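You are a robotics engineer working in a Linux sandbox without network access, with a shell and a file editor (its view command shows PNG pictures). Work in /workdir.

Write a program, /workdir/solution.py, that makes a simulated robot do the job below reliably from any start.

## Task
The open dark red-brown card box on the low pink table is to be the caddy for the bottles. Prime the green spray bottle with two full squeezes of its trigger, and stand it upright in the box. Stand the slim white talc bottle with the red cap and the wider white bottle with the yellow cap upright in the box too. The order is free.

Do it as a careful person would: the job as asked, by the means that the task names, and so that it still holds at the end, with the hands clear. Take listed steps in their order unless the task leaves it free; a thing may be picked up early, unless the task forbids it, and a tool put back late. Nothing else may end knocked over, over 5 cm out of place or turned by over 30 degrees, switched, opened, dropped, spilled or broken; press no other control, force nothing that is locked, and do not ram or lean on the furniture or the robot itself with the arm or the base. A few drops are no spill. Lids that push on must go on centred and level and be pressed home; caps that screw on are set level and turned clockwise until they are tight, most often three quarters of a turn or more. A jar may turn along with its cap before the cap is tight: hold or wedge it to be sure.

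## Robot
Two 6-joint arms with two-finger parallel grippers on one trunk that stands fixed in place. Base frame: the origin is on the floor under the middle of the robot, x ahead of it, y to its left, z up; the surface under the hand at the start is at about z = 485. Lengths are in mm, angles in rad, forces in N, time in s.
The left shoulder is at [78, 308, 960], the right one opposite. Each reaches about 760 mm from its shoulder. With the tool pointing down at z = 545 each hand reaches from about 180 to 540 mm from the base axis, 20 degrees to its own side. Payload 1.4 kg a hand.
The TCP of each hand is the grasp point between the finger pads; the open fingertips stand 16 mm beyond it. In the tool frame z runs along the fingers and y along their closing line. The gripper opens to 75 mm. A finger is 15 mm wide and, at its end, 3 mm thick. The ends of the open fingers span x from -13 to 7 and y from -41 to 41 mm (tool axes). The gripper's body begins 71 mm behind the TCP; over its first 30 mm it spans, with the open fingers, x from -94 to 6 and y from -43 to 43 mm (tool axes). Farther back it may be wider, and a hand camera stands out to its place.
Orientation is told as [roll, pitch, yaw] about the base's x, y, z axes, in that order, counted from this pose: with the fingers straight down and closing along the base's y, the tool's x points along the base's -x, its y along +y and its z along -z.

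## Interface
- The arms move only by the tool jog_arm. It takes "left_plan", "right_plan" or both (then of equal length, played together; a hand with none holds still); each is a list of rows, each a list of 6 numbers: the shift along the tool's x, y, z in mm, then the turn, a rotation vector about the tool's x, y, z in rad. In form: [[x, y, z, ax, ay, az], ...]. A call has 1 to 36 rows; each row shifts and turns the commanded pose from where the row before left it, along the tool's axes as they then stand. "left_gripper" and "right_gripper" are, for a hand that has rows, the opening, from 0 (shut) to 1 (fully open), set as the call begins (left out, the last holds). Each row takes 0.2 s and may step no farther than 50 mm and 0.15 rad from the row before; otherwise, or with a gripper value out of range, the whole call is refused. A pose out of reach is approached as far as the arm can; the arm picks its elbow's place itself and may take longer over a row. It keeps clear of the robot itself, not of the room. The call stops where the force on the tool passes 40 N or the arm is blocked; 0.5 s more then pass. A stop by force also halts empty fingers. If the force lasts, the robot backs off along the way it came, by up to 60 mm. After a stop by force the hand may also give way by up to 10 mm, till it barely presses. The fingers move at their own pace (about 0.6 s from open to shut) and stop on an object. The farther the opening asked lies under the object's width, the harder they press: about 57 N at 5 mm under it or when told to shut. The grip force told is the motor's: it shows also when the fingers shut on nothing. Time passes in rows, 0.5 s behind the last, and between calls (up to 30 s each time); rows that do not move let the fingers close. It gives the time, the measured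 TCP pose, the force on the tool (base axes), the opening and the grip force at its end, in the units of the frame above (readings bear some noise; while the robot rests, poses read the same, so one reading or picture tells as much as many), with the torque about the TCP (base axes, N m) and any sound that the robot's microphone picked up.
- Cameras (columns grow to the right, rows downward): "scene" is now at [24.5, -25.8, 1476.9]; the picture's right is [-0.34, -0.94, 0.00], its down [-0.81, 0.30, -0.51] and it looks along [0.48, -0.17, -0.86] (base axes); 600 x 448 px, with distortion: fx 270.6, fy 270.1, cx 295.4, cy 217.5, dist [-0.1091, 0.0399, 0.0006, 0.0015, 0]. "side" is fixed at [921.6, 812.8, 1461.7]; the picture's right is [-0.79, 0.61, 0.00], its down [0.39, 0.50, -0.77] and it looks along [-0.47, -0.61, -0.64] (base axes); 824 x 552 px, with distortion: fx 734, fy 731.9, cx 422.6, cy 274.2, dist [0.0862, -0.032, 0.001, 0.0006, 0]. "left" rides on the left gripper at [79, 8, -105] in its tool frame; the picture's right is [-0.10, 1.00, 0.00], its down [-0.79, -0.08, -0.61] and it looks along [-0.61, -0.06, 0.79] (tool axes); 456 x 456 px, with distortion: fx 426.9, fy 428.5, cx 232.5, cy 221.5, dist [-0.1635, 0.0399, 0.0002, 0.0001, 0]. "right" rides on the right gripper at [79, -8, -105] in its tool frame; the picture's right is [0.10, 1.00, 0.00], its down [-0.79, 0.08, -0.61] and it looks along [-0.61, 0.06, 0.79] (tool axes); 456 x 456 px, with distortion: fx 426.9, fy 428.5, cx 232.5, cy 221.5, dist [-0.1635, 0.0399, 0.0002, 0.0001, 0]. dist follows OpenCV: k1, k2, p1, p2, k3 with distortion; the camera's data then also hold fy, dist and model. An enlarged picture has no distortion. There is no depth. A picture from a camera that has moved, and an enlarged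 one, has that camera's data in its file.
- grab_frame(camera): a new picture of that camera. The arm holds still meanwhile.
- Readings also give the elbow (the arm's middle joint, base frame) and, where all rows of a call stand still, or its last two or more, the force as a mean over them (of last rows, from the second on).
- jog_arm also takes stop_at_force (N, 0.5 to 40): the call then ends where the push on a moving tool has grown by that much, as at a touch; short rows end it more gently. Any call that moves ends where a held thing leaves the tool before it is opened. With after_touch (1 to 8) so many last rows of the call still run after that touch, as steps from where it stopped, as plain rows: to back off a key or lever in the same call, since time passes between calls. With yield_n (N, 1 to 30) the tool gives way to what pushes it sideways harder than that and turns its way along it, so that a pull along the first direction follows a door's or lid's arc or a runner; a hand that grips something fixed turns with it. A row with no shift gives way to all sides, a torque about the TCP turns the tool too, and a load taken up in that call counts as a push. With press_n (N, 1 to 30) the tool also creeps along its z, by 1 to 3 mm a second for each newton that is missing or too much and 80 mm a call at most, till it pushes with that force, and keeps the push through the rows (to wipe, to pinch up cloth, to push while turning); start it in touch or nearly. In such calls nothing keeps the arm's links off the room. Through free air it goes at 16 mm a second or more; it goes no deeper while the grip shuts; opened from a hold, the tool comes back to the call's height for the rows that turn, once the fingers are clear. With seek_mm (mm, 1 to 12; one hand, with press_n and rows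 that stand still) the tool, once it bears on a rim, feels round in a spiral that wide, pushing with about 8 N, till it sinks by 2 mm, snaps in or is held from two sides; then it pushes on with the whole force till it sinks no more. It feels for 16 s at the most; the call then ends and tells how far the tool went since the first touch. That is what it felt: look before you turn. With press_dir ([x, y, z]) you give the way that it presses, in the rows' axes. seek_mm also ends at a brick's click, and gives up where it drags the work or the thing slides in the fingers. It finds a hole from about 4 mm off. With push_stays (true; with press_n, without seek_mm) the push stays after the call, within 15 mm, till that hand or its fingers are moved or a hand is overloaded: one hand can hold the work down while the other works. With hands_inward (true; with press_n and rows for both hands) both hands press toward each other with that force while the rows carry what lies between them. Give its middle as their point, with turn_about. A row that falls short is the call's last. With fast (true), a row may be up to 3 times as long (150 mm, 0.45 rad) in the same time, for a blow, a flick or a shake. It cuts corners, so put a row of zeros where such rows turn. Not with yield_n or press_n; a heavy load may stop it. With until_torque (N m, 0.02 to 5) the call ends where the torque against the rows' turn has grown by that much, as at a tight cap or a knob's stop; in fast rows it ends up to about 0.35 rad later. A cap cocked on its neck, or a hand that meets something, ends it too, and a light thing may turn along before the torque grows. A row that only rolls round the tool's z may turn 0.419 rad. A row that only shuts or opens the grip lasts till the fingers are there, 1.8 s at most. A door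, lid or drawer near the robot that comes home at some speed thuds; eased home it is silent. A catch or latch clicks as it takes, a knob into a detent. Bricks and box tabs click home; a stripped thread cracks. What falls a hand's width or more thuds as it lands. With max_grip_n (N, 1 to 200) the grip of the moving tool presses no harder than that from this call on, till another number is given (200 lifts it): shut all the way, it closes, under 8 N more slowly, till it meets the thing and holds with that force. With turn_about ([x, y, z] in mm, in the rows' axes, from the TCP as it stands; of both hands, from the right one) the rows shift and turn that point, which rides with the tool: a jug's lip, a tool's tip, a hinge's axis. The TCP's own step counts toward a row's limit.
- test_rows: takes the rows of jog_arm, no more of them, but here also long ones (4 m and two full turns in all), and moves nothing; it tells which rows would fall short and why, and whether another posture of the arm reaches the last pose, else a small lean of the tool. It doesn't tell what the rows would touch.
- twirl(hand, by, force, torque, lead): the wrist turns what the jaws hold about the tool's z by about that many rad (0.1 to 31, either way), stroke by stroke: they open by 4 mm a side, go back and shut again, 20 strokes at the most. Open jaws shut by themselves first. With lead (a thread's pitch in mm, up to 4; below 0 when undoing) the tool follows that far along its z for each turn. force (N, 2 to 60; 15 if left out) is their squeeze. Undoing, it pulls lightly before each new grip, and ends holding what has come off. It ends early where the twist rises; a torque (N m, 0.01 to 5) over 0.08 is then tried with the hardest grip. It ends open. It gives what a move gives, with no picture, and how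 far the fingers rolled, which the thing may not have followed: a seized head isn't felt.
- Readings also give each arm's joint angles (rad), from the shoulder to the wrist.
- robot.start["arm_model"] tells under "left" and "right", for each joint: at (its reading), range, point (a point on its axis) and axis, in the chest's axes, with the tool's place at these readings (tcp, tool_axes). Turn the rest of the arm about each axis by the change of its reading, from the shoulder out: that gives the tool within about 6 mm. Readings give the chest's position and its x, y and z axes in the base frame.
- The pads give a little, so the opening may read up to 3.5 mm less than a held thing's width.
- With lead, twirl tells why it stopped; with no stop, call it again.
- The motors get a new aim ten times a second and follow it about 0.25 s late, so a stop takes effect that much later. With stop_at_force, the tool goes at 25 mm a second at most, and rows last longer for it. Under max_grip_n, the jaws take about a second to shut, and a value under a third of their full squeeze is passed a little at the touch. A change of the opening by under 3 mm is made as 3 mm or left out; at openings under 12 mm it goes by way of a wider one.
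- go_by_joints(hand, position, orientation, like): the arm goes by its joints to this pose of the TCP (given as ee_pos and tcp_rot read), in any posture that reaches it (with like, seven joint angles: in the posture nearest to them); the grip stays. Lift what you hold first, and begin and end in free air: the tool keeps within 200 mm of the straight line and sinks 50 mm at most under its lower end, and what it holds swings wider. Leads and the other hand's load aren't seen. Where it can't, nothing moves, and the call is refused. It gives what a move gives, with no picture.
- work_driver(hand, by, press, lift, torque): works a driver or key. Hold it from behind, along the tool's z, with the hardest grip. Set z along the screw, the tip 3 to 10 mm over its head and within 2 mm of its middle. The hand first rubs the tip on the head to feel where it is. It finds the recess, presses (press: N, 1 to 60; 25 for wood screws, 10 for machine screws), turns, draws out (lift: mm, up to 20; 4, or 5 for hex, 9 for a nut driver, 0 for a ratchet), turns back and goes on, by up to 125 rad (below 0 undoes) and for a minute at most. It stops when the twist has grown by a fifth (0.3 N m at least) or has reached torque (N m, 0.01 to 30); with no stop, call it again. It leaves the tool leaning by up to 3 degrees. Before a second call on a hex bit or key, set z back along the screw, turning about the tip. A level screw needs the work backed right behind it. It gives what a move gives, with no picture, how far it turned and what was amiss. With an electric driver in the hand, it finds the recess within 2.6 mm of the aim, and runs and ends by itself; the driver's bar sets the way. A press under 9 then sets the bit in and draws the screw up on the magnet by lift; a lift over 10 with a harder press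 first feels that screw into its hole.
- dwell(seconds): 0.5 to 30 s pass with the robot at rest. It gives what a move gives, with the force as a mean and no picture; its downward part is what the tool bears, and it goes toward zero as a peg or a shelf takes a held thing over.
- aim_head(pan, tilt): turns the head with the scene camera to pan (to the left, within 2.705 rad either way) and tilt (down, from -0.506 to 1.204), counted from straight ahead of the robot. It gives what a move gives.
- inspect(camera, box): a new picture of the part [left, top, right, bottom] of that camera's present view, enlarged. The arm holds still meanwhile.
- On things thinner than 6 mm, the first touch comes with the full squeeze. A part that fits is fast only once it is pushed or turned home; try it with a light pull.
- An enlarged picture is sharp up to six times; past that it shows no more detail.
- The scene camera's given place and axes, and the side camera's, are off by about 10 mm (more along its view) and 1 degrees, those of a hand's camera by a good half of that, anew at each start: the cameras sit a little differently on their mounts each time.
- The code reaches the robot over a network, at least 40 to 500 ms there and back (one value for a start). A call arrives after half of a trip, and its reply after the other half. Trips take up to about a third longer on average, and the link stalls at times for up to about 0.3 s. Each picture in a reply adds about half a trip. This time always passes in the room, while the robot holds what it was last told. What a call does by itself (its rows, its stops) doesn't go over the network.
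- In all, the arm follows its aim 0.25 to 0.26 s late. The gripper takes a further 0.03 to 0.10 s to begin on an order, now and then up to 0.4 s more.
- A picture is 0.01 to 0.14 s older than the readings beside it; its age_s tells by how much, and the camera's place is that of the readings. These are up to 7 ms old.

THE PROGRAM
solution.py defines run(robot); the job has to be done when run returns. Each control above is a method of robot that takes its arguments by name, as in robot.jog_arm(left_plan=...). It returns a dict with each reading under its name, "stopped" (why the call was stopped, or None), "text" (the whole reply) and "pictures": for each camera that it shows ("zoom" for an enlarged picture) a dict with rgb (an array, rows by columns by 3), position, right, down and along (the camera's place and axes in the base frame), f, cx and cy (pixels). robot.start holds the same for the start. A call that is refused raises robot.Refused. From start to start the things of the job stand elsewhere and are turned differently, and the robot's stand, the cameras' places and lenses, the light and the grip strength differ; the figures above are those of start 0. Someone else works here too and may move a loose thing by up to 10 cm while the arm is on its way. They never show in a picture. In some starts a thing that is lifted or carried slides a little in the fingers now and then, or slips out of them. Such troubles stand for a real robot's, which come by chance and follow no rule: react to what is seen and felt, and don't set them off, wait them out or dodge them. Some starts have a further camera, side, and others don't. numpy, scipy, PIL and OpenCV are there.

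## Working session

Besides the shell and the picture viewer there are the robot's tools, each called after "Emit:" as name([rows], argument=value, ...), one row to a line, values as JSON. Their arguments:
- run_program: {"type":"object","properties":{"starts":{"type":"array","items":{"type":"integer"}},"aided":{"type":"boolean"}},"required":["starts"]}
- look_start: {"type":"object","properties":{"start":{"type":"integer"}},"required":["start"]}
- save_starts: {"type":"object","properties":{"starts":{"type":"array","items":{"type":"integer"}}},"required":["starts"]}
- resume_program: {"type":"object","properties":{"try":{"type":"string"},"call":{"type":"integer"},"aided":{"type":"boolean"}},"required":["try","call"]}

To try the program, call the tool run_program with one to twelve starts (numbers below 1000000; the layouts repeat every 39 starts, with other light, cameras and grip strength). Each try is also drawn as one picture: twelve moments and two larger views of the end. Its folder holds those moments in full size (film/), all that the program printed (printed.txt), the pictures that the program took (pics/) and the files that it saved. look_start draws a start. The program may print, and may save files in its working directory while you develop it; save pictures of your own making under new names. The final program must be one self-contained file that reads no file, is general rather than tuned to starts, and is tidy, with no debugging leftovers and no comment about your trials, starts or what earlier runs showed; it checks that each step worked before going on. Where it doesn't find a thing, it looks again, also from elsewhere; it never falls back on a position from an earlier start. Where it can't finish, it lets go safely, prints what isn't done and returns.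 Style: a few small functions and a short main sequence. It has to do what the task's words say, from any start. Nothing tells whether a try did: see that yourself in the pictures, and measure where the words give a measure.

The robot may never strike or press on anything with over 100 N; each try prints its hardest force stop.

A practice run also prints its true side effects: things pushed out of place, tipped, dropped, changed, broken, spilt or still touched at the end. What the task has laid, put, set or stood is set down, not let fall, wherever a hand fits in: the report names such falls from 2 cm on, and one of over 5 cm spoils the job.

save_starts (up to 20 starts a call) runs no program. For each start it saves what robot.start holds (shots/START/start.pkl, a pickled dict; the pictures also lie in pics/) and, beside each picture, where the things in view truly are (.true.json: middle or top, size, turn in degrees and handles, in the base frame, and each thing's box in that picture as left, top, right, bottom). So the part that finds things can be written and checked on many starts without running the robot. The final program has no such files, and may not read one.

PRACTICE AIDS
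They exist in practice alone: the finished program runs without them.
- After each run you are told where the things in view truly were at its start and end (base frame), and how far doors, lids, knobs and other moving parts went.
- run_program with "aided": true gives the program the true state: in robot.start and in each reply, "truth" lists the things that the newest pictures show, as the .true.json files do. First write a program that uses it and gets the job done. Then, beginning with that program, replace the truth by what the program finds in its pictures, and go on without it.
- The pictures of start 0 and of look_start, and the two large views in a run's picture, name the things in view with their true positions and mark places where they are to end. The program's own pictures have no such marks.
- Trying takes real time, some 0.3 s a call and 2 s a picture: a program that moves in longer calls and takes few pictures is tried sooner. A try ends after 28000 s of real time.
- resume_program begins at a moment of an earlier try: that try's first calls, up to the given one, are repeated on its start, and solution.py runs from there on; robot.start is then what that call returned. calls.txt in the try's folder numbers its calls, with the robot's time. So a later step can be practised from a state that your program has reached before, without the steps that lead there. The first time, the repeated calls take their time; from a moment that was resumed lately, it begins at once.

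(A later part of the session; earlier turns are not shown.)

View /workdir/runs/053_start613/film.png

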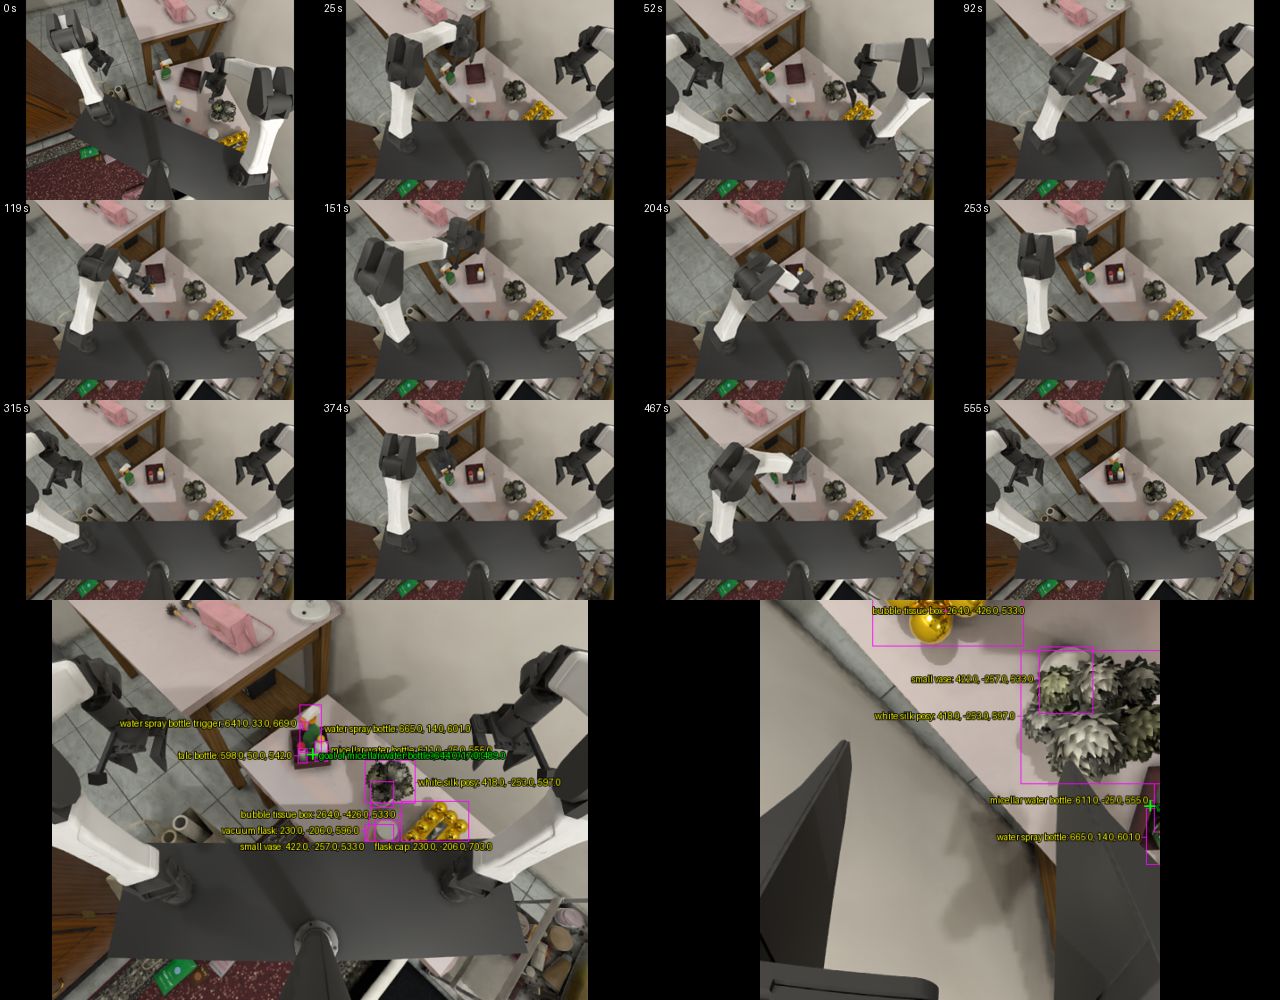

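View /workdir/runs/053_start629/film.png

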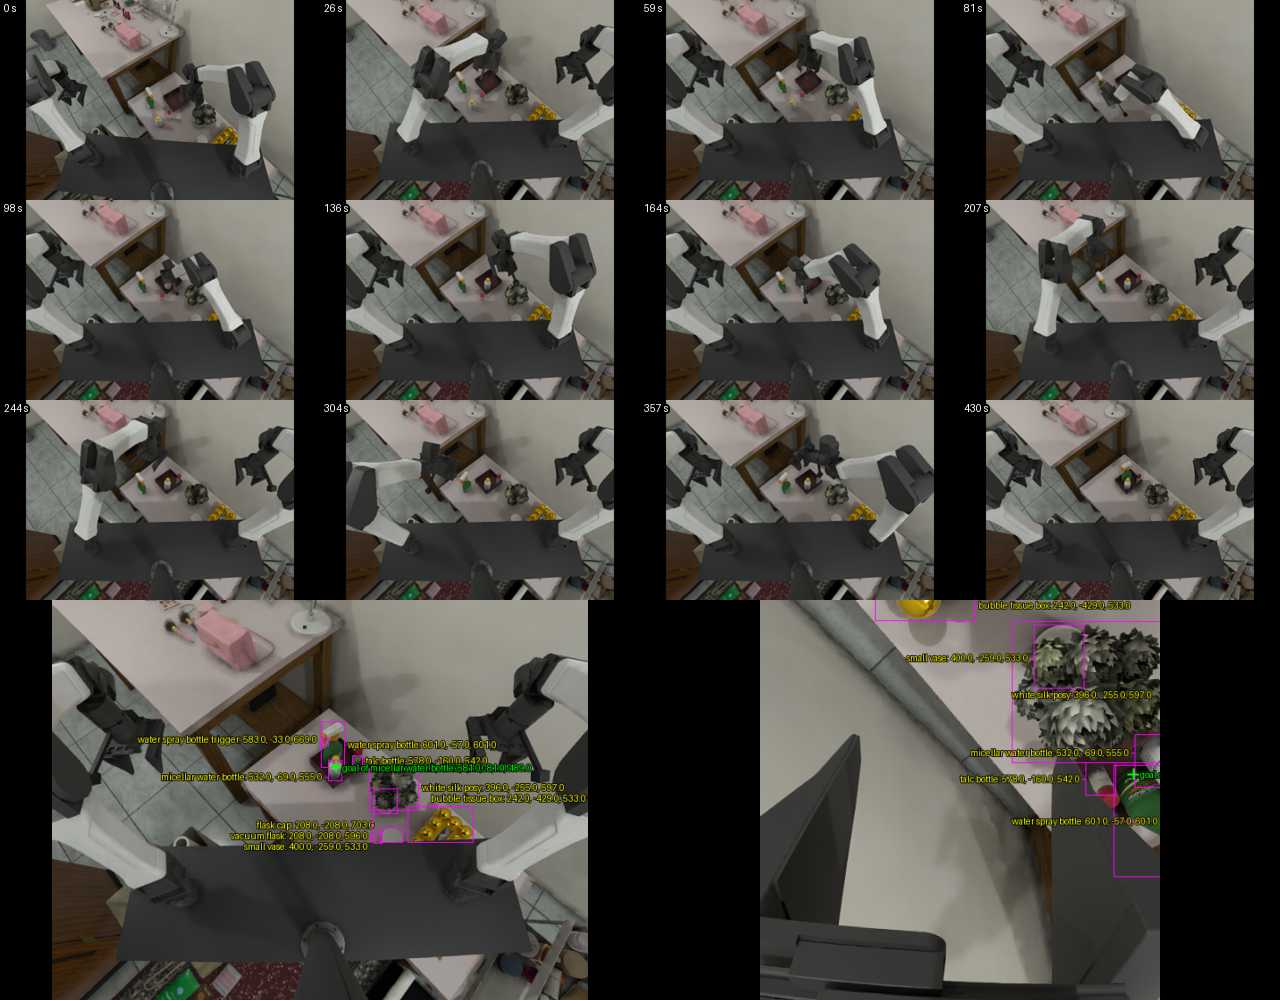

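```bash
cd /workdir && sed -n 420,860p solution.py
```

```text
    """Poses on the table that the thing may have by this view: standing, lying and leaning."""
    for choice in stances(name):
        if found := detect(view, name, choice):
            centre = centre_of(found.pose, name)
            level = view.at_height(view.project(centre), centre[2] - lowest(found.pose, name) + TABLE)
            yield resting(pose(level - centre) @ found.pose, name, TABLE)


def lowest(T, name):
    return min(apply(T, part)[:, 2].min() for _, part in SHAPES[name])


def resting(T, name, floor):
    """The pose set on a floor, and plumb if it nearly is, about the thing's middle."""
    centre = centre_of(T, name)
    if upright(T):
        T = pose(centre, turn(np.cross(T[:3, 2], UP))) @ pose(-centre) @ T
    return pose((floor - lowest(T, name)) * UP) @ T


def detect_posy(view):
    """The pose of the densest patch of grey-green petals on the table, or None."""
    light = np.log(view.grey)
    busy = np.abs(light - cv2.GaussianBlur(light, (0, 0), 3)).clip(0, 0.25) * view.masks["leaf"]
    scale = view.K[0, 0] / (view.pose[2, 3] - TABLE - 165)
    density = cv2.GaussianBlur(busy, (0, 0), 35 * scale)
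    for index in np.argsort(-density[::2, ::2], axis=None)[:3000]:
        row, column = 2 * np.array(np.unravel_index(index, density[::2, ::2].shape))
        if density[row, column] > 0.03 and in_work_area(view.at_height((column, row), TABLE + 165)):
            patch = np.argwhere(cv2.GaussianBlur(busy, (0, 0), 7 * scale) > 0.45 * density[row, column])
            row, column = patch[norm(patch - [row, column], axis=1) < 105 * scale].mean(0)
            return pose(view.at_height((column, row), TABLE + 165) - 165 * UP)
    return None


def edge_directions(image):
    """For each pixel, twice the angle of the edge there as a vector, which is no longer than 1 for a clear edge."""
    across, down = (np.atleast_3d(cv2.Sobel(image, -1, *order)) for order in ((1, 0), (0, 1)))
    doubled = np.dstack([(across ** 2 - down ** 2).sum(2), (2 * across * down).sum(2)])
    return doubled / (norm(doubled, axis=2, keepdims=True) + 0.25 ** 2)


def finger_edges(view):
    """For each open finger, how well its outline shows at each shift from where the view expects it."""
    maps, seen = [], edge_directions(view.tones)
    for mirror in ([1, -1, 1], [1, 1, 1]):
        drawn = np.zeros(np.array(view.grey.shape) * 4, np.uint8)
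        cv2.fillPoly(drawn, [(view.project(FINGER * mirror) * 4 + 1.5).round().astype(np.int32)], 255)
        drawn = cv2.resize(drawn, None, fx=0.25, fy=0.25, interpolation=cv2.INTER_AREA).astype(np.float32) / 1000
        u, v = view.project(FINGER[4] * mirror).round().astype(int)
        template = edge_directions(cv2.GaussianBlur(drawn, (0, 0), 1))[v - 8:v + 55, u - 45:u + 45]
        maps.append(cv2.matchTemplate(seen[v - 58:v + 105, u - 95:u + 95], template, cv2.TM_CCORR))
    return np.array(maps)


def finger_shifts(maps):
    """The two fingers' shifts, which differ little, that the maps bear out best."""
    maps, best = maps / np.abs(maps).max(), []
    for wider, askew in zip(*grid(np.arange(-32, 33, 2), np.arange(-14, 15, 2))):
        _, score, _, (u, v) = cv2.minMaxLoc(maps[0] + np.roll(maps[1], (-askew, -wider), (0, 1)))
        best.append((score - 0.03 * ((wider / 12) ** 2 + (askew / 5) ** 2), [(u, v), (u + wider, v + askew)]))
    places = np.indices(maps.shape[1:])[::-1]
    near = np.abs(places - np.reshape(max(best)[1], (2, 2, 1, 1))).max(1) <= 4
    weights = near * np.exp(25 * maps.astype(float)) + 1e-12
    return np.einsum("fvu,avu->fa", weights, places) / weights.sum((1, 2))[:, None] - 50


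def mount_correction(view, maps):
    """The move of the hand camera, in the tool's frame, that puts both fingertips where the maps show them."""
    tips = FINGER[4] * np.array([[1, -1, 1], [1, 1, 1]])
    seen, origin = view.project(tips) + finger_shifts(maps), view.pose[:3, 3]

    def moved(x):
        return pose(origin + x[:3], turn(x[3:])) @ pose(-origin)

    def errors(x):
        return np.r_[(view.project(apply(inv(moved(x)), tips)) - seen).ravel(), x[:3] / 5, x[3:] / 0.008]

    return moved(least_squares(errors, np.zeros(6)).x)


# ---------------------------------------------------------------- one hand

ERROR_SPREAD = np.diag([0.015, 0.015, 0.02, 0.045, 0.045, 0.045, 15, 15, 5]) ** 2
ERROR_DRIFT = np.diag([0.002, 0.002, 0.002, 0.005, 0.005, 0.005, 2, 2, 1.2]) ** 2
FRICTION = np.array([0.003, 0.01, 0.004, 0.004, 0.005, 0.004])
GIVE_UNDER_SPRAY = np.array([0, 0.07, 0.1, 0.53, 0.55, 0.4]) / 1000  # rad for each mm of lever
NUDGES = 1e-4 * np.eye(6)
BRISK, SLOW = 40, 14


class Hand:
    """One arm with its gripper and camera. Its error is six joint offsets and a shift, learnt from the pictures."""

    def __init__(self, robot, side):
        self.robot, self.side = robot, side
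        self.reading, self.gap = read_pose(robot.start, side), robot.start[side + "_finger_gap"]
        self.aim, self.drag = self.reading, np.zeros(6)
        self.error, self.doubt, self.learnt_at = np.zeros(9), ERROR_SPREAD, self.q
        self.low, self.high = LOW, HIGH
        view = View(robot.start["pictures"][side])
        self.camera = view.pose = inv(self.reading) @ view.pose
        self.finger_maps, self.mount = finger_edges(view), np.eye(4)
        self.load = self.hold = self.way_out = None
        self.mishaps = []
        self.rest = pose([330, 1.4 * BASE[side][1], 920], TOOL_DOWN)

    def joints(self, T):
        return inverse(self.side, pose(-self.error[6:]) @ T) - self.error[:6]

    def tool(self, q, change=0):
        error = self.error + change
        return pose(error[6:]) @ forward(self.side, q + error[:6])

    @property
    def q(self):
        return inverse(self.side, self.reading)

    @property
    def pose(self):
        return self.tool(self.q)

    def margins(self, q):
        return np.minimum(q - self.low, self.high - q)

    def note_ends(self, text):
        """A joint whose reading is off meets its end early; from then on it is kept short of that."""
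        q, ended = self.q, np.array([f"joint {number} at its end" in text for number in range(1, 7)])
        self.low = np.where(ended & (q < LOW + 0.25), q + SPARE_RANGE, self.low)
        self.high = np.where(ended & (q > HIGH - 0.25), q - SPARE_RANGE, self.high)

    def reach(self, poses):
        """Joint angles for poses; where a joint is at its end, the position is kept rather than the turn."""
        wanted, weights = self.joints(poses), np.array([1, 1, 1, 40, 40, 40])
        q = wanted.clip(self.low, self.high)
        for _ in range(4 if (q != wanted).any() else 0):
            tool = self.tool(q)
            slopes = np.stack([step_between(tool, self.tool(q + nudge)) * weights / 1e-4 for nudge in NUDGES], -1)
            slopes *= ((q > self.low) & (q < self.high))[..., None, :]
            change = np.linalg.pinv(slopes) @ (step_between(tool, poses) * weights)[..., None]
            q = (q + change[..., 0].clip(-0.2, 0.2)).clip(self.low, self.high)
        return q

    def levers(self, q, point=(0, 0, 0, 1)):
        """By how many mm each joint lifts a point of the hand for a rad."""
        return np.stack([(self.tool(q + nudge) - self.tool(q))[..., 2, :] @ point / 1e-4 for nudge in NUDGES], -1)

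    def give(self, q):
        """How far the joints give under the load; only the spray bottle is heavy enough to count."""
        return GIVE_UNDER_SPRAY * self.levers(q, self.hold @ [0, 0, 70, 1]) if self.load == "spray" else 0 * q

    def borne(self):
        """The joint angles that the arm has to be told to stay where it is with its load."""
        return self.q + self.drag + self.give(self.q)

    def jog(self, rows, **options):
        """Play rows, and keep account of the pose that the arm has been told."""
        for part in np.split(np.array(rows, float), range(36, len(rows), 36)):
            reply = self.robot.jog_arm(**{self.side + "_plan": part.tolist()}, **options)
            cut_short = reply["stopped"] or "out of reach" in reply["text"]
            at_rest = self.robot.dwell(seconds=1.5) if cut_short else reply
            self.reading, self.gap = read_pose(at_rest, self.side), at_rest[self.side + "_finger_gap"]
            self.aim = forward(self.side, self.borne()) if cut_short or not self.load else reduce(stepped, part, self.aim)
            require(not reply["stopped"], f"the {self.side} arm was stopped: {reply['stopped']}")
            if cut_short:
                self.note_ends(reply["text"])
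                break

    def grip(self, gap, force=200, aside=0):
        """Set the fingers' gap, while the hand moves aside along their closing line."""
        rows = [[0, aside / 2, 0, 0, 0, 0]] * 2 + [[0] * 6] * (5 if gap == 0 else 2)
        self.jog(rows, max_grip_n=force, **{self.side + "_gripper": gap / 75})

    def line(self, A, B):
        """Joint angles along the straight way between two poses, as far as the joints go."""
        return self.reach(stepped(A, np.linspace(0, 1, 20)[:, None] * step_between(A, B)))

    def sweeps(self, first, last):
        """Joint angles on an easy arc between two postures and, if there is one, on an arc that steadies the load."""
        path = np.linspace(first, last, 50)
        yield path
        if self.load:
            poses = self.tool(path)
            axis = (poses @ self.hold)[:, :3, 2]
            wanted = np.linspace(axis[0], axis[-1], len(path))
            poses[:, :3, :3] = turn(np.cross(axis, wanted / norm(wanted, axis=1, keepdims=True))) @ poses[:, :3, :3]
            path = self.joints(poses)
            if self.margins(path).min() > -SPARE_RANGE and np.abs(np.diff(path, axis=0)).max() < 0.2:
                yield path

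    def unease(self, poses):
        """The cost of a held bottle leaning and being high over the table at these poses of the hand."""
        if not self.load:
            return 0
        _, _, plumb, z = (poses @ self.hold)[:, 2].T
        return 12 * (1 - plumb) + ((z - TABLE) / 100) ** 2

    def carried(self):
        """The balls that cover the held bottle, in the tool's frame."""
        return np.c_[apply(self.hold, BALLS[self.load][:, :3]), BALLS[self.load][:, 3]] if self.load else ()

    def follow(self, path, pace):
        """Run along a path of joint angles, the command leading by what the load and the joints' friction take up."""
        leads, commands = inverse(self.side, self.aim) - self.borne() + self.give(path), []
        for q, lead, change in zip(path, leads, np.diff(path, axis=0, prepend=[self.q])):
            self.drag = (self.drag + 1.5 * change).clip(-FRICTION, FRICTION)
            commands.append(q + lead + self.drag)
        if apart(self.tool(commands[-1]), self.tool(path[-1])) > 62:
            # An arm that ends far behind its command counts as blocked, so friction is left to hold it up.
            self.drag, pace = -FRICTION * np.tanh(leads[-1] / 0.02), pace / 2
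            commands.append(path[-1] + leads[-1] + self.drag)
        self.command(commands, pace)

    def take_up(self, name, hold):
        """Begin to bear a bottle that the fingers have shut on."""
        self.load, self.hold, self.way_out = name, hold, None
        self.command([self.q + 0.8 * (self.borne() - self.q)], SLOW)

    def relax(self):
        """Take the command back to where the arm is, so that it bears no load and won't spring up without one."""
        self.drag = np.zeros(6)
        self.command([self.q], SLOW / 2)

    def command(self, path, pace):
        """Tell the arm a path of joint angles, easing in and out, at up to pace mm a row."""
        path = np.vstack([inverse(self.side, self.aim), np.clip(path, self.low - SPARE_RANGE, self.high + SPARE_RANGE)])
        steps = step_between(forward(self.side, path[:-1]), forward(self.side, path[1:]))
        effort = np.r_[0, np.maximum(norm(steps[:, :3], axis=1), 330 * norm(steps[:, 3:], axis=1)).cumsum()] / pace
        eased = effort[-1] * (1 - np.cos(np.linspace(0, np.pi, int(1.6 * effort[-1]) + 2))) / 2
        poses = forward(self.side, np.stack([np.interp(eased, effort, q) for q in path.T], 1))
        self.jog(step_between(poses[:-1], poses[1:]))

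    def slide(self, goal, within=2.0):
        """Go straight to the goal, then make up for what the soft joints fall short of it."""
        goal = self.tool(self.reach(goal))
        for count in range(6):
            if apart(self.pose, goal) < within + 0.6 * count:
                break
            self.follow(self.line(self.pose, goal), SLOW)

    def back_out(self):
        """Draw the fingers away from a bottle that they are round, and open them fully."""
        goal, self.way_out = self.way_out, None
        if goal is not None:
            self.slide(goal, within=8)
        if self.gap < 73:
            self.grip(75)

    def lower(self, goal):
        """Sink in steps toward the goal until the hand follows no more, and give how far above the goal that was."""
        short = 0.0
        for count in range(40):
            height = self.pose[2, 3] - goal[2, 3]
            step = 10 if height > 22 else 4
            self.follow(self.line(self.pose, pose(UP * (height - step)) @ goal), SLOW)
            sunk = height - (self.pose[2, 3] - goal[2, 3])
            short = short + step - sunk if count and sunk < 0.6 * step else 0
            if short > 1.3 * step or height - sunk < -25:
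                break
        return self.pose[2, 3] - goal[2, 3]

    def view(self):
        """A picture from the hand's camera, whose seat is checked against the open fingertips in it."""
        view = View(self.robot.grab_frame(camera=self.side)["pictures"][self.side])
        self.reading, view.pose = view.pose @ inv(self.camera), self.camera
        if self.gap > 73:
            self.finger_maps = self.finger_maps + finger_edges(view)
            self.mount = mount_correction(view, self.finger_maps)
        view.pose = self.mount @ self.camera
        jaw = JAW - [0, (75 - self.gap) / 2, 0]
        view.hide(jaw, jaw * [1, -1, 1], PALM)
        view.pose = self.pose @ view.pose
        return view

    def check_hold(self, view):
        """See whether the held bottle has slid down or clearly swung between the pads, and blank it out of the view."""
        T, hinge, pads = self.pose @ self.hold, self.pose[:3, 1], self.pose[:3, 3]
        slide, swing = np.r_[12 * T[:3, 2], 0, 0, 0], 0.2 * np.r_[np.cross(hinge, centre_of(T, self.load) - pads), hinge]
        spread = np.diag([1.5, 1.5, 1.5, 0.01, 0.01, 0.01]) ** 2 + np.outer(slide, slide)
        slid, swung = track(view, self.load, T, spread), track(view, self.load, T, spread + np.outer(swing, swing))
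        found = swung if swung.match > slid.match + 0.2 and norm(swung.move[3:]) > 0.1 else slid
        if found.match > CLEAR_MATCH:
            self.hold = inv(self.pose) @ found.pose
        view.hide(*(apply(self.pose @ self.hold, part) for _, part in SHAPES[self.load]))

    def sight(self, name, T, astray):
        """Look for a thing that should be near T. Learn the arm's error from it and give its pose, or None."""
        view, centre, before = self.view(), centre_of(T, name), self.pose
        if self.load:
            self.check_hold(view)
        carried = inv(before) @ pose(centre)
        effect = np.stack([step_between(self.tool(self.q, change) @ carried, pose(centre)) / 1e-4
                           for change in 1e-4 * np.eye(9)], 1)
        doubt = self.doubt + ERROR_DRIFT * (1 + 5 * min(norm(self.q - self.learnt_at), 1.5))
        spread = effect @ doubt @ effect.T + looseness(name, T, astray)
        found = track(view, name, T, spread)
        if found.match < LEAST_MATCH or found.move @ inv(spread) @ found.move > 30:
            return None
        gain = doubt @ effect.T @ inv(spread)
        self.error, self.doubt = self.error + gain @ found.move, doubt - gain @ (spread - found.spread) @ gain.T
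        self.learnt_at = self.q
        return resting(self.pose @ inv(before) @ found.pose, name, lowest(T, name))


# ---------------------------------------------------------------- choosing grasps, places and paths

# Upright prisms with rounded corners: middle x and z, half sizes, corner radius.
BULK = {
    "talc": [(0, 55, 0, 0, 55, 15)],
    "wide": [(0, 52, 0, 0, 52, 24), (0, 120, 0, 0, 16, 14)],
    "spray": [(0, 60, 14.5, 0, 60, 26), (-8, 170, 36, 0, 55, 14)],
    "box": [(0, 25, 73.5, 81, 25, 1.5)],
    "flask": [(0, 117, 0, 0, 117, 36)],
    "posy": [(0, 162, 0, 0, 46, 92), (0, 113, 0, 0, 113, 64)],
    "trunk": [(0, 860, 140, 410, 53, 30), (0, 420, 110, 380, 420, 10)],
    "shoulder": [(0, 130, 0, 0, 200, 75)],
    "other arm": [(-100, 200, 120, 0, 220, 110)],
}
# Balls (x, y, z, radius) that cover a shut finger, the rest of the hand, and each bottle below the fingers.
FINGER_BALLS = np.array([(0, 1.5, 10, 6), (-4, 1.5, -4, 8), (-2, 4, -24, 8), (-26, 3, -22, 8), (-4, 11, -48, 11),
                         (-30, 10, -46, 12), (-58, 5, -48, 11), (-45, 8, -72, 16), (-10, 8, -72, 15)])
BODY_BALLS = np.array([(x, y, -86, 17) for x in (-79, -9) for y in (-28, 0, 28)] + [
    (-44, 0, -112, 40), (-44, 0, -166, 44), (15, 0, -128, 22), (52, 0, -125, 22), (88, 0, -116, 28)], float)
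BALLS = {"talc": np.array([(0, 0, z, 15) for z in (12, 40, 66, 96)], float),
         "wide": np.array([(0, 0, z, 24) for z in (20, 50, 80)], float),
         "spray": np.array([(x, 0, z, 26) for z in (22, 66) for x in (-15, 15)]
                           + [(0, 0, 125, 22), (-40, 0, 185, 20)], float)}
BOX_INSIDE, BOX_FLOOR, WALL_GAP = np.array([72.0, 79.5]), 4.0, 14.0
AMPLE, WRIST_JOINTS = np.array([0.1, 0.1, 0.3, 0.08, 0.1, 0.1]), np.array([0, 0, 0, 1, 1, 1])
CAMERA = np.array([79.0, 0.0, -105.0])
STAND_OFF, HOVER, SLID = 100, pose(75 * UP), pose(-30 * UP)
RELAY, TOO_DEAR = 10, 60

Grasp = namedtuple("Grasp", "pose away width opening cost overhang")
Step = namedtuple("Step", "action name hand grasp spin place")


def distance_to(name, T, points):
    x, y, z = np.tensordot(T[:3, :3].T, points - T[:3, 3], (1, -1))
    distances = []
    for mid_x, mid_z, half_x, half_y, half_z, radius in BULK[name]:
        ahead, aside = abs(x - mid_x) - half_x, abs(y) - half_y
        across = np.hypot(ahead.clip(0), aside.clip(0)) + np.maximum(ahead, aside).clip(None, 0)
        distances.append(np.maximum((abs(across) if name == "box" else across) - radius, abs(z - mid_z) - half_z))
    return np.min(distances, 0)


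def penalty(margin, ample):
    """1 for an ample margin, growing steeply as it shrinks."""
    return (ample / np.maximum(margin, ample / 100)) ** 2


def grasps(height, width, opening, tilts, headings=(0,), x=0, short=0, slant=0, cost=0, overhang=0):
    """Ways to put the pads on a point of a thing, with the tool's pose told in the thing's frame."""
    return [Grasp(pose([x, 0, height], tool_axes(*np.radians([heading, tilt]))) @ pose([5, 0, -short]),
                  np.array([slant, 0, -1]), width, opening, cost + (abs(tilt - 18) / 60) ** 2, overhang)
            for heading in headings for tilt in tilts]


TILTS, LOW_TILTS = (-60, -45, -30, -15, 0, 15, 30, 40, 50, 60, 70), (30, 40, 50, 60, 70, 80)
GRASPS = {
    "talc": grasps(86, 30, 58, TILTS) + grasps(99, 30, 58, LOW_TILTS, short=3, cost=2)
    + grasps(80, 30, 50, (-65, 55, 65, 75), short=7, cost=2),
    "wide": grasps(79, 45, 75, TILTS) + grasps(126, 28, 58, LOW_TILTS, short=3, cost=2),
    "spray": grasps(206, 22, 75, TILTS, (0, 180), slant=0.6, overhang=40)
    + grasps(148, 28, 48, (-85, -72, -55), (-90, -60, -30, 0, 30, 60, 90), short=3, cost=22, overhang=400)
    + grasps(150, 28, 48, (67, 78, 90), (90, 108, 180, 252, 270), short=3, cost=22, overhang=400),
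}
PINCHES = [grasp for height, tilt, cost in ((159, -85, 0), (159, -75, 0), (155, -63, 8), (155, 78, 1), (159, 90, 0))
           for grasp in grasps(height, 62, 75, [tilt], (90, -90), x=-14.5, short=7, cost=cost)]
# Turns about its axis by which a bottle may be put or taken; shutting on the spray's flat head turns it into line.
SPINS = {name: np.radians(np.arange(0, 360, 10 if name in ROUND else 360)) for name in BOTTLES}
TAKING_SPINS = SPINS | {"spray": np.radians([0, -15, 15, -28, 28, -37, 37, -44, 44])}


def askew_cost(grasp, spins):
    """The spray's head leaves the fingers the less room the more askew they come, above all from its nozzle's side."""
    overhang = grasp.overhang * (1 + 0.35 * grasp.pose[0, 2].clip(-0.5, 0.5))
    return penalty(26.5 - overhang * np.abs(np.sin(spins)), 16)


def repeats(poses, earlier):
    """For each pose, how many of the earlier ones were much the same."""
    return sum(norm((poses - T) * [100, 100, 100, 1], axis=(-2, -1)) < 70 for T in earlier)


def spun(places, spins):
    return places[..., None, :, :] @ pose(rotation=about("z", spins))


class Layout:
    """The things on the table. It puts a cost on poses of the hands among them: the less room, the dearer."""

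    def __init__(self, hands, things, spots, verge, relays):
        self.hands, self.things, self.spots, self.verge, self.relays = hands, things, np.array(spots), verge, relays
        self.fence = ConvexHull([(0, 0), (100, 150), (100, -300), *spots]).equations

    def clearance(self, hand, q, opening, ignore=None, carried=()):
        """The least gap between the arm and the things, the robot itself or the unknown room round the table."""
        finger = FINGER_BALLS + [0, opening / 2, 0, 0]
        balls = np.array([*finger, *finger * [1, -1, 1, 1], *BODY_BALLS, *carried])
        elbow, wrist, _ = arm_joints(hand.side, q)
        forearm = wrist[:, None] + np.array([[0], [0.25], [0.5]]) * (elbow - wrist)[:, None]
        points, as_read = (np.concatenate([apply(T, balls[:, :3]), forearm], 1)
                           for T in (hand.tool(q), forward(hand.side, q)))
        other = next(other for other in self.hands if other is not hand)
        body = {"trunk": np.eye(4), "shoulder": pose(BASE[hand.side]), "other arm": pose(other.rest[:3, 3])}
        inside = self.verge - (points[..., :2] @ self.fence[:, :2].T + self.fence[:, 2]).max(-1)
        gaps = [points[..., 2] - TABLE, np.maximum(inside, points[..., 2] - TABLE - 320)]
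        gaps += [distance_to(name, T, points) for name, T in self.things.items() if name != ignore]
        gaps += [distance_to(name, T, as_read) for name, T in body.items()]
        return (np.min(gaps, 0) - np.r_[balls[:, 3], 42, 38, 38]).min(-1)

    def cost(self, hand, stages, ignore=None, carried=(), ample=18):
        """The cost of the worst of some stages: poses, the fingers' opening and how far the wrist may fall short."""
        joints = [hand.joints(poses) for poses, _, _ in stages]
        strain = np.max([penalty(hand.margins(q) + slack * WRIST_JOINTS, AMPLE).max(-1)
                         for q, (_, _, slack) in zip(joints, stages)], 0)
        crowding = np.zeros_like(strain)
        for q, (_, opening, _) in zip(joints, stages):
            able = strain + crowding < 2 * TOO_DEAR
            room = self.clearance(hand, q[able], opening, ignore, carried)
            crowding[able] = np.maximum(crowding[able], penalty(room, ample))
        return strain + crowding + 0.15 * (joints[0][..., 4:] ** 2).sum(-1)

    def grasp_cost(self, hand, name, grasp, poses):
        """The cost of coming to these poses along the fingers, and of rising from them with the bottle."""
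        stages = [(poses @ pose(grasp.away * STAND_OFF * share), grasp.opening, 0.1 * share) for share in (0, 0.5, 1)]
        cost = self.cost(hand, stages + [(poses, grasp.width, 0), (HOVER @ poses, grasp.width, 0.03)], name)
        if name == "spray" and grasp.width < 40 and (able := cost < 2 * TOO_DEAR).any():
            cost[able] += (hand.levers(hand.joints(poses[able])) ** 2 @ GIVE_UNDER_SPRAY / 58) ** 8
        return cost + 6 * repeats(poses, hand.mishaps) ** 2

    def grasp_costs(self, name, places, choice, spins):
        """By place, hand, grasp and spin."""
        places = spun(places, spins)
        return np.array([[self.grasp_cost(hand, name, grasp, places @ grasp.pose) + grasp.cost + askew_cost(grasp, spins)
                          for grasp in choice] for hand in self.hands]).transpose(2, 0, 1, 3)

    def viewpoint(self, hand, point, lowest, nearest):
        """A pose from which the hand's camera sees the point well, past the fingers and what they hold."""
```

```bash
cd /workdir && sed -n 860,1300p solution.py
```

```text
        """A pose from which the hand's camera sees the point well, past the fingers and what they hold."""
        heading, tilt, distance, aside = grid(np.radians(np.arange(0, 360, 15)), np.radians(np.arange(-30, 61, 10)),
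                                              np.arange(nearest, 600, 50), (-0.27, 0.27) if hand.load else (0,))
        axes = tool_axes(heading, tilt)
        seen = CAMERA + distance[:, None] * (np.array([-0.42, 0, 0.9]) + np.outer(aside, [0, 1, 0]))
        poses = pose(point - (axes @ seen[..., None])[..., 0], axes)
        cost = self.cost(hand, [(poses, 75, 0)], None, hand.carried(), 50)
        cost += (distance / 250) ** 2 + ((tilt + 0.15) / 0.6) ** 2
        sight_line = point + np.linspace(0.25, 1, 12)[:, None, None] * (apply(poses, CAMERA[None])[:, 0] - point)
        for name, T in {**self.things, "trunk": np.eye(4)}.items():
            cost += 4 * (1 - distance_to(name, T, sight_line).min(0) / 50).clip(0, 2) * (norm(T[:2, 3] - point[:2]) > 20)
        cost += 2 * hand.unease(poses) + np.maximum(lowest - poses[:, 2, 3], 0)
        require(cost.min() < 2 * TOO_DEAR, f"the {hand.side} hand has no viewpoint on {point[:2].round()}")
        return poses[np.argmin(cost)]

    def way(self, hand, goal):
        """Paths of joint angles to the goal, each with its least room: up and out as far as need be, across and down.

        A bottle is rather carried round things than high above them, yet so that it clears them if it slides in the
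        fingers. A straight elbow is avoided, as it makes the joints' friction read as a large force.
        """
        start, ways = hand.pose, []
        levels = np.arange(min(start[2, 3], goal[2, 3]), 1000, 30)
        detours = rings((0, 90), (0, 160))[::2] if hand.load else []
        for level, (least_x, detour) in product(levels, [(0, 0), (330, 0), (420, 0), *product([0], detours)]):
            least = [least_x, -np.inf, level]
            above_start, above_goal = (pose(np.maximum(T[:3, 3], least), T[:3, :3]) for T in (start, goal))
            above_goal[:3, 3] += detour
            rise, sink = hand.line(start, above_start), hand.line(above_goal, goal)
            for across in hand.sweeps(rise[-1], sink[0]):
                q = np.vstack([rise, across, sink])
                steps = norm(np.diff(q, axis=0) * [400, 400, 300, 200, 200, 60], axis=1)
                room = self.clearance(hand, q, hand.gap, None, hand.carried())
                unease = 1 + 60 * np.exp(-room / 14) + 300 * np.exp(-room.clip(0) / 4) + hand.unease(hand.tool(q))
                unease += penalty(q[:, 2] - LOW[2] + 0.1, 0.25)
                if hand.load:
                    unease += 300 * np.exp(-self.gaps(hand.load, SLID @ hand.tool(q) @ hand.hold, []).clip(0) / 4)
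                ways.append(((steps + (steps / 20) ** 2) @ unease[1:], room, (rise, across, sink)))
        _, room, paths = min(ways, key=lambda way: way[0])
        require(room.min() > min(room[0], room[-1], 5) - 10, f"the {hand.side} hand has no free way")
        return zip(paths, map(np.min, np.split(room, [len(paths[0]), -len(paths[2])])))

    def gaps(self, name, places, ignore):
        """The least gap between a bottle at each of the places and the other things."""
        points = apply(places, BALLS[name][:, :3])
        gaps = [distance_to(other, T, points) - BALLS[name][:, 3] for other, T in self.things.items() if other not in ignore]
        return np.min(gaps, (0, 2), initial=500) if gaps else np.full(len(places), 500)

    def slots(self, name, last):
        """Places in the box and their costs; all but the last bottle keep near the walls."""
        radius = BALLS[name][0, 3]
        x, y, yaw = grid(*np.outer(BOX_INSIDE - radius - WALL_GAP, np.linspace(-1, 1, 9 if name == "spray" else 5)),
                         np.radians(np.arange(0, 360, 22.5 if name == "spray" else 360)))
        places = pose(np.c_[x, y, BOX_FLOOR + 0 * x], about("z", yaw))
        walls = (BOX_INSIDE - np.abs(apply(places, BALLS[name][:2, :3])[..., :2])).min(1) - radius
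        places = self.things["box"] @ places
        cost = penalty(walls.min(1), 22) + penalty(self.gaps(name, places, [name, "box"]), 22)
        cost += 0 if last else (walls.sum(1) - 2 * WALL_GAP) / 3
        best = np.argsort(cost)[:min(400, (cost < 40).sum())]
        return places[best], cost[best]

    def stations(self, name):
        """Free places on the table, between where things stood, at which a bottle can be taken anew."""
        fence = ConvexHull(self.spots, qhull_options="QJ").equations
        x, y, yaw = grid(*(np.arange(low, high, 45) for low, high in zip(self.spots.min(0), self.spots.max(0))),
                         np.radians(np.arange(0, 360, 30 if name == "spray" else 360)))
        places = pose(np.c_[x, y, TABLE + 0 * x], about("z", yaw))
        places = places[((np.c_[x, y] @ fence[:, :2].T + fence[:, 2]).max(1) < -5) & (x > 290)]
        if "box" in self.things:
            places = places[(np.abs((inv(self.things["box"]) @ places)[:, :2, 3]) > BOX_INSIDE).any(1)]
        cost = penalty(self.gaps(name, places, [name]), 35)
        return places[cost < 4], cost[cost < 4]

    def step(self, action, name, costs, place=None):
        hand, grasp, spin = np.unravel_index(np.argmin(costs), costs.shape)
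        choice = PINCHES if action == "prime" else GRASPS[name]
        return Step(action, name, self.hands[hand], choice[grasp], TAKING_SPINS[name][spin], place)

    def routes(self, name, take, put, to_prime, stations, fees):
        """By slot, the costs of going on from where the bottle is and by way of each station; also those of the grips."""
        places = np.vstack([self.things[name][None], stations])
        grip = np.vstack([take.min(-1)[None], self.grasp_costs(name, stations, GRASPS[name], SPINS[name]).min(-1)])
        onward, pinch = (grip + put[:, None]).min((2, 3)), None
        if to_prime:
            pinch = self.grasp_costs(name, places, PINCHES, SPINS[name]) + 2 * TOO_DEAR * (places[:, 2:3, 2:3, None] < PLUMB)
            relayed = (grip[1:] + (fees + onward[:, 1:])[..., None, None]).min(1, initial=np.inf)
            onward = pinch.min((1, 2, 3)) + (grip + np.minimum(put, relayed)[:, None]).min((2, 3))
        return onward + np.r_[0, fees + (grip[0] + grip[1:]).min((1, 2))], grip, pinch

    def ways_in(self, name, last, to_prime):
        """The cheapest ways to get a bottle to some different slots: cost, slot and first step.

        A station where the bottle has been put before is dearer, lest it be taken there again and again.
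        """
        (slots, slot_cost), (stations, fees) = self.slots(name, last), self.stations(name)
        fees = fees + RELAY + TOO_DEAR / 2 * repeats(stations, self.relays[name])
        take = self.grasp_costs(name, self.things[name][None], GRASPS[name], TAKING_SPINS[name])[0]
        put = self.grasp_costs(name, slots, GRASPS[name], SPINS[name]).min(-1) + slot_cost[:, None, None]
        costs, grip, pinch = self.routes(name, take, put, to_prime, stations[:0], fees[:0])
        if costs.min(initial=np.inf) > (24 if last else 14):
            costs, grip, pinch = self.routes(name, take, put, to_prime, stations, fees)
        ways = []
        for slot in np.argsort(costs.min(1)):
            via = np.argmin(costs[slot])
            if costs[slot, via] < 1.5 * TOO_DEAR and all(norm(slots[slot, :2, 3] - way[1][:2, 3]) > 45 for way in ways):
                if via:
                    step = self.step("shift", name, take + grip[via, ..., None], stations[via - 1])
                elif to_prime:
                    step = self.step("prime", name, pinch[0])
                else:
                    step = self.step("stow", name, take + put[slot, ..., None], inv(self.things["box"]) @ slots[slot])
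                ways.append((costs[slot, via], slots[slot], step))
        return ways[:1 if last else 4]

    def plan(self, names, to_prime, bound=np.inf):
        """The cost of a good order and arrangement for the bottles that are left, and its first step."""
        best = (min(bound, 2 * TOO_DEAR * len(names)), None)
        for name in names:
            others = [other for other in names if other != name]
            for cost, slot, step in self.ways_in(name, not others, to_prime and name == "spray"):
                if cost + 3 * len(others) < best[0]:
                    after = Layout(self.hands, {**self.things, name: slot}, self.spots, self.verge, self.relays)
                    cost += after.plan(others, to_prime, best[0] - cost)[0]
                    best = (cost, step) if cost < best[0] - 1e-6 else best
                if best[1] and best[0] < 14 * len(names):
                    return best
        return best


# ---------------------------------------------------------------- the job

SQUEEZES, ROUNDS, PATIENCE = 2, 20, 3
UNDER_THE_TRUNK = [(220, -200), (190, -300), (240, 40)]
ELSEWHERE = [(380, -320), (300, 250), (500, -100), (550, 250)]
VERGES, OFF_THE_RIM, EASINGS = (125, 200), (0, 12, 22), np.radians([0, -3, 3, -6, 6])


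class Job:
    """What is known of the table and what has been done so far, with the steps that do the rest."""

    def __init__(self, robot):
        self.robot, self.hands = robot, [Hand(robot, side) for side in BASE]
        self.things, self.spots, self.verge, self.head_error = {}, [], VERGES[0], None
        self.squeezes, self.stowed, self.upset, self.patience = 0, set(), set(), PATIENCE
        self.unsearched, self.last_pick, self.picked_at = {"flask"}, None, None
        self.relays = {name: [] for name in BOTTLES}

    @property
    def layout(self):
        return Layout(self.hands, self.things, self.spots, self.verge, self.relays)

    def travel(self, hand, goal):
        for path, room in self.layout.way(hand, goal):
            if np.ptp(path, axis=0).max() > 0.01:
                hand.follow(path, np.clip(room, 1.5 * SLOW, BRISK))
                require(apart(hand.pose, hand.tool(path[-1])) < 45, f"the {hand.side} hand doesn't get where it should")
                hand.slide(hand.tool(path[-1]), within=6)

    def park(self, but=None):
        for hand in self.hands:
            if hand is not but and apart(hand.pose, hand.rest) > 50:
                self.travel(hand, hand.rest)

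    def face(self, point, hand=None, lowest=0, nearest=280):
        """Bring a hand, the nearer one unless told, to a good viewpoint on the point; give that hand."""
        hand = hand or self.hands[int(point[1] < 100)]
        self.park(but=hand)
        self.travel(hand, self.layout.viewpoint(hand, np.maximum(point, [190, -np.inf, 0]), lowest, nearest))
        return hand

    def sees(self, hand, name, astray=3):
        """Whether the hand's camera finds the thing about where it should be; if so, its pose is updated."""
        T = hand.sight(name, self.things[name], astray)
        if T is not None:
            self.things[name] = T
        return T is not None

    def finds(self, hand, name):
        """The same, from a good viewpoint; an empty hand keeps far enough from the box to see all of it."""
        nearest = 400 if name == "box" and not (hand and hand.load) else 280
        return self.sees(self.face(centre_of(self.things[name], name), hand, nearest=nearest), name)

    def overview(self):
        """The head camera's view of the table, its place corrected by how large the box looks."""
        self.park()
        self.robot.aim_head(pan=0, tilt=1.15)
        camera = self.robot.start["pictures"]["scene"]
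        middle, half = np.array([camera["cx"], camera["cy"]]), camera["f"] * np.array([0.66, 0.49])
        box = np.r_[np.maximum(middle - half, 0), np.minimum(middle + half, camera["rgb"].shape[1::-1])]
        view = View(self.robot.inspect(camera="scene", box=box.astype(int).tolist())["pictures"]["zoom"])
        view.hide(PLATE)
        if self.head_error is None and (found := detect(view, "box", next(stances("box")))):
            self.head_error = (TABLE - found.pose[2, 3]) / view.pose[2, 2]
        view.pose = view.pose @ pose([0, 0, self.head_error or 0])
        return view

    def note(self, name, T):
        self.things[name] = T
        if all(norm(T[:2, 3] - other) > 20 for other in self.spots):
            self.spots.append(T[:2, 3])

    def pin_down(self, name, view):
        """Settle where and how a thing stands from this view and a second, near one; forget it if it isn't there."""
        spotted = list(spot(view, name))
        guesses = spotted + [self.things[name]] if name in self.things else spotted
        if not guesses:
            return
        self.things[name] = guesses[0]
        hand = self.face(np.mean([centre_of(T, name) for T in guesses], 0))
        views = view, hand.view()
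        self.things[name] = max(guesses + list(spot(views[1], name)), key=lambda T: likelihood(views, name, T))
        if self.sees(hand, name, astray=20):
            self.note(name, self.things[name])
            if upright(self.things[name]):
                self.upset.discard(name)
        else:
            del self.things[name]

    def survey(self):
        """Map the table with the head camera, and with the hands' cameras where that doesn't do."""
        view, needed = self.overview(), {"box", *BOTTLES}
        seen = {name: next(spot(view, name), None) for name in SHAPES} | {"posy": detect_posy(view)}
        standing = {name: T for name, T in seen.items() if T is not None and upright(T)}
        for name, T in standing.items():
            self.note(name, T)
            if name in self.stowed and (tipped := leaning(view, name, T)) is not None:
                self.things[name] = tipped
                self.upset.add(name)
        for hand in self.hands:
            if hand.doubt is ERROR_SPREAD and "box" in standing:
                require(self.finds(hand, "box"), "the box isn't where it was")
        for name in sorted(needed - set(standing) | self.upset):
            if name in self.upset or name not in self.things or not self.finds(None, name):
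                self.pin_down(name, view)
        for points, sought in ((UNDER_THE_TRUNK, needed | self.unsearched), (ELSEWHERE, needed)):
            for x, y in points:
                if missing := sought - set(self.things):
                    view = self.face([x, y, TABLE + 100], lowest=TABLE + 350).view()
                    for name in sorted(missing):
                        self.pin_down(name, view)
        self.unsearched = set()

    def stands_in_box(self, name):
        return ({name, "box"} <= set(self.things) and upright(self.things[name])
                and np.all(np.abs((inv(self.things["box"]) @ self.things[name])[:2, 3]) <= BOX_INSIDE))

    def left_over(self):
        """The bottles that haven't been set down in the box, or don't stand there any more."""
        return [name for name in BOTTLES if name not in self.stowed or not self.stands_in_box(name)]

    def next_step(self):
        """The first step of a plan for the bottles that are left; if need be, one in the box is moved for them."""
        known = [name for name in BOTTLES if {name, "box"} <= set(self.things)]
        names = [name for name in known if name in self.left_over()]
        for more in [[]] + [[name] for name in known if names and name not in names]:
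            for self.verge in VERGES:
                if step := self.layout.plan(names + more, self.squeezes < SQUEEZES)[1]:
                    return step
        return None

    def target(self, step):
        """The hand's pose for the step's grasp on the bottle as last seen, turned a little if the arm needs that."""
        hand, name, grasp, spins = step.hand, step.name, step.grasp, step.spin + EASINGS
        targets = spun(self.things[name], spins) @ grasp.pose
        costs = self.layout.grasp_cost(hand, name, grasp, targets)
        best = np.argmin(costs + askew_cost(grasp, spins) + (EASINGS / 0.015) ** 2)
        require(costs[best] < 2 * TOO_DEAR, f"the {TITLES[name]} is out of reach that way")
        return targets[best]

    def approach(self, step):
        """Come to within sight and a straight way of the grasp."""
        require(self.finds(step.hand, step.name), f"the {TITLES[step.name]} isn't where it was")
        self.travel(step.hand, self.target(step) @ pose(step.grasp.away * STAND_OFF))

    def close_in(self, step, astray=3):
        """Bring the open fingers round the bottle, looking at it on the way; give the pose aimed at."""
        hand, name, grasp = step.hand, step.name, step.grasp
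        for back in (45, 0):
            require(self.sees(hand, name, astray), f"the {TITLES[name]} isn't where it was")
            target = self.target(step)
            goal, hand.way_out = (target @ pose(grasp.away * far) for far in (back, STAND_OFF))
            if back:
                hand.grip(grasp.opening)
            hand.slide(goal, within=1.5)
            miss = step_between(goal, hand.pose)
            require(norm(miss[:3]) < 6 and norm(miss[3:]) < 0.1 + back / 500, f"the hand doesn't get to the {TITLES[name]}")
        return target

    def squeeze(self, hand):
        """Press the trigger home and let it go, the hand giving way so that the finger behind the collar stays put."""
        tailward = np.sign(dot(hand.pose[:3, 1], self.things["spray"][:3, 0]))
        hand.grip(65)
        hand.grip(0, force=30, aside=6 * tailward)
        pressed = hand.gap
        hand.grip(75, aside=-6 * tailward)
        require(40 < pressed < 55, f"the trigger wasn't pressed home: the fingers stopped {pressed:.0f} mm apart")

    def prime(self, step):
        self.approach(step)
        while self.squeezes < SQUEEZES:
            self.close_in(step, astray=10 if self.squeezes else 3)
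            self.squeeze(step.hand)
            self.squeezes += 1
            step.hand.back_out()

    def pick(self, step):
        hand, name, grasp = step.hand, step.name, step.grasp
        self.approach(step)
        miss = step_between(self.close_in(step), hand.pose) * [1, 0, 1, 0, 1, 0]
        hand.grip(0)
        require(abs(hand.gap - grasp.width) < 6, f"the fingers didn't get the {TITLES[name]}")
        self.last_pick, self.picked_at = grasp, hand.pose
        del self.things[name]
        self.stowed.discard(name)
        hand.take_up(name, inv(stepped(grasp.pose, miss)))
        hand.slide(HOVER @ self.picked_at, within=8)
        hand.check_hold(hand.view())

    def hover(self, hand, places, fees=0):
        """Carry the bottle to above the one of these places that suits the arm best, and give that place."""
        places = spun(places, SPINS[hand.load])
        costs = self.layout.grasp_cost(hand, hand.load, self.last_pick, places @ inv(hand.hold))
        require(costs.min(initial=np.inf) < 2 * TOO_DEAR, f"there is no room to put the {TITLES[hand.load]} down")
        costs += np.reshape(fees, (-1, 1)) + norm(places[..., :2, 3] - self.picked_at[:2, 3], axis=-1) / 50
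        place = places.reshape(-1, 4, 4)[np.argmin(costs)]
        self.travel(hand, HOVER @ place @ inv(hand.hold))
        return place

    def hover_over_box(self, hand, slot):
        """The same for a slot of the box, or for another one if that has turned out much harder to reach."""
        box, (others, fees) = self.things["box"], self.layout.slots(hand.load, last=False)
        return inv(box) @ self.hover(hand, np.vstack([box @ slot[None], others]), np.r_[0, fees + TOO_DEAR / 2])

    def set_down(self, hand, *places, leeway=30):
        """Let go of the bottle at the first of these places where it comes down all the way."""
        name = hand.load
        for place in places:
            goal = place @ inv(hand.hold)
            hand.slide(HOVER @ goal, within=3)
            if -20 < hand.lower(goal) < leeway:
                break
            hand.slide(HOVER @ goal, within=5)
            hand.check_hold(hand.view())
        else:
            raise Trouble(f"the {TITLES[name]} didn't come down where it should")
        hand.relax()
        hand.load, hand.way_out, self.things[name] = None, hand.pose @ pose(self.last_pick.away * STAND_OFF), place
        hand.grip(self.last_pick.opening)
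        hand.back_out()
        require(self.sees(hand, name, astray=8), f"the {TITLES[name]} doesn't stand where it was put")

    def shift(self, step):
        self.pick(step)
        place = self.hover(step.hand, step.place[None])
        step.hand.check_hold(step.hand.view())
        self.set_down(step.hand, place)
        self.relays[step.name].append(step.place)

    def stow(self, step):
        """The heavy spray bottle would swing if the hand leant over to see the box, so it is looked at beforehand."""
        hand = step.hand
        require(self.finds(hand, "box"), "the box isn't where it was")
        self.pick(step)
        slot = self.hover_over_box(hand, step.place)
        if not self.sees(hand, "box") and step.name != "spray":
            require(self.finds(hand, "box"), "the box isn't where it was")
            slot = self.hover_over_box(hand, step.place)
        inward = -np.r_[slot[:2, 3], 0] / (norm(slot[:2, 3]) + 1)
        self.set_down(hand, *self.things["box"] @ pose(np.outer(OFF_THE_RIM, inward)) @ slot)
        self.stowed.add(step.name)

    def do(self, step):
        """Carry a step out. After a failure the bottle is looked at closely, and that grasp is less liked."""
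        tried = self.target(step)
        try:
            getattr(self, step.action)(step)
        except (Trouble, ValueError, self.robot.Refused):
            step.hand.mishaps.append(tried)
            step.hand.doubt = ERROR_SPREAD
            self.upset.add(step.name)
            raise

    def put_away(self, hand):
        """Stand the held bottle on a free place or, if the hand gets to none, put it back where it was taken."""
        hand.check_hold(hand.view())
        stations, fees = self.layout.stations(hand.load)
        place = self.hover(hand, np.vstack([stations, [self.picked_at @ hand.hold]]), np.r_[fees, TOO_DEAR])
        self.set_down(hand, place, leeway=80)

    def let_go(self):
        """Stand a held bottle on the table, and draw the hands away from the things."""
        for hand in self.hands:
            if hand.load:
                hand.grip(0)
                hand.slide(pose(np.clip(TABLE + 350 - hand.pose[2, 3], 0, 40) * UP) @ hand.pose, within=8)
            if hand.load and hand.gap > 12:
                self.put_away(hand)
            hand.load = None
            if hand.gap < 73:
                hand.grip(min(hand.gap + 25, 75))
            hand.back_out()

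    def advance(self):
        """With empty hands, map the table afresh and do the next step; look again if none is found for what is left."""
        self.let_go()
        self.survey()
        if step := self.next_step():
            self.do(step)
        else:
            self.patience = self.patience - 1 if self.left_over() else 0

    def withdraw(self):
        self.let_go()
        self.park()

    def report(self):
        if self.squeezes < SQUEEZES:
            print(f"Not done: the spray bottle has had {self.squeezes} of its {SQUEEZES} squeezes.")
        for name in self.left_over():
            print(f"Not done: the {TITLES[name]} hasn't been stood in the box.")


def attempt(robot, action):
    """Run an action, and print what went wrong if it doesn't run through."""
    try:
        action()
    except (Trouble, ValueError, RuntimeError, robot.Refused) as trouble:
        print("Trouble:", trouble)


def run(robot):
    job = Job(robot)
    for _ in range(ROUNDS):
        if job.patience:
            attempt(robot, job.advance)
    attempt(robot, job.withdraw)
    job.report()
```

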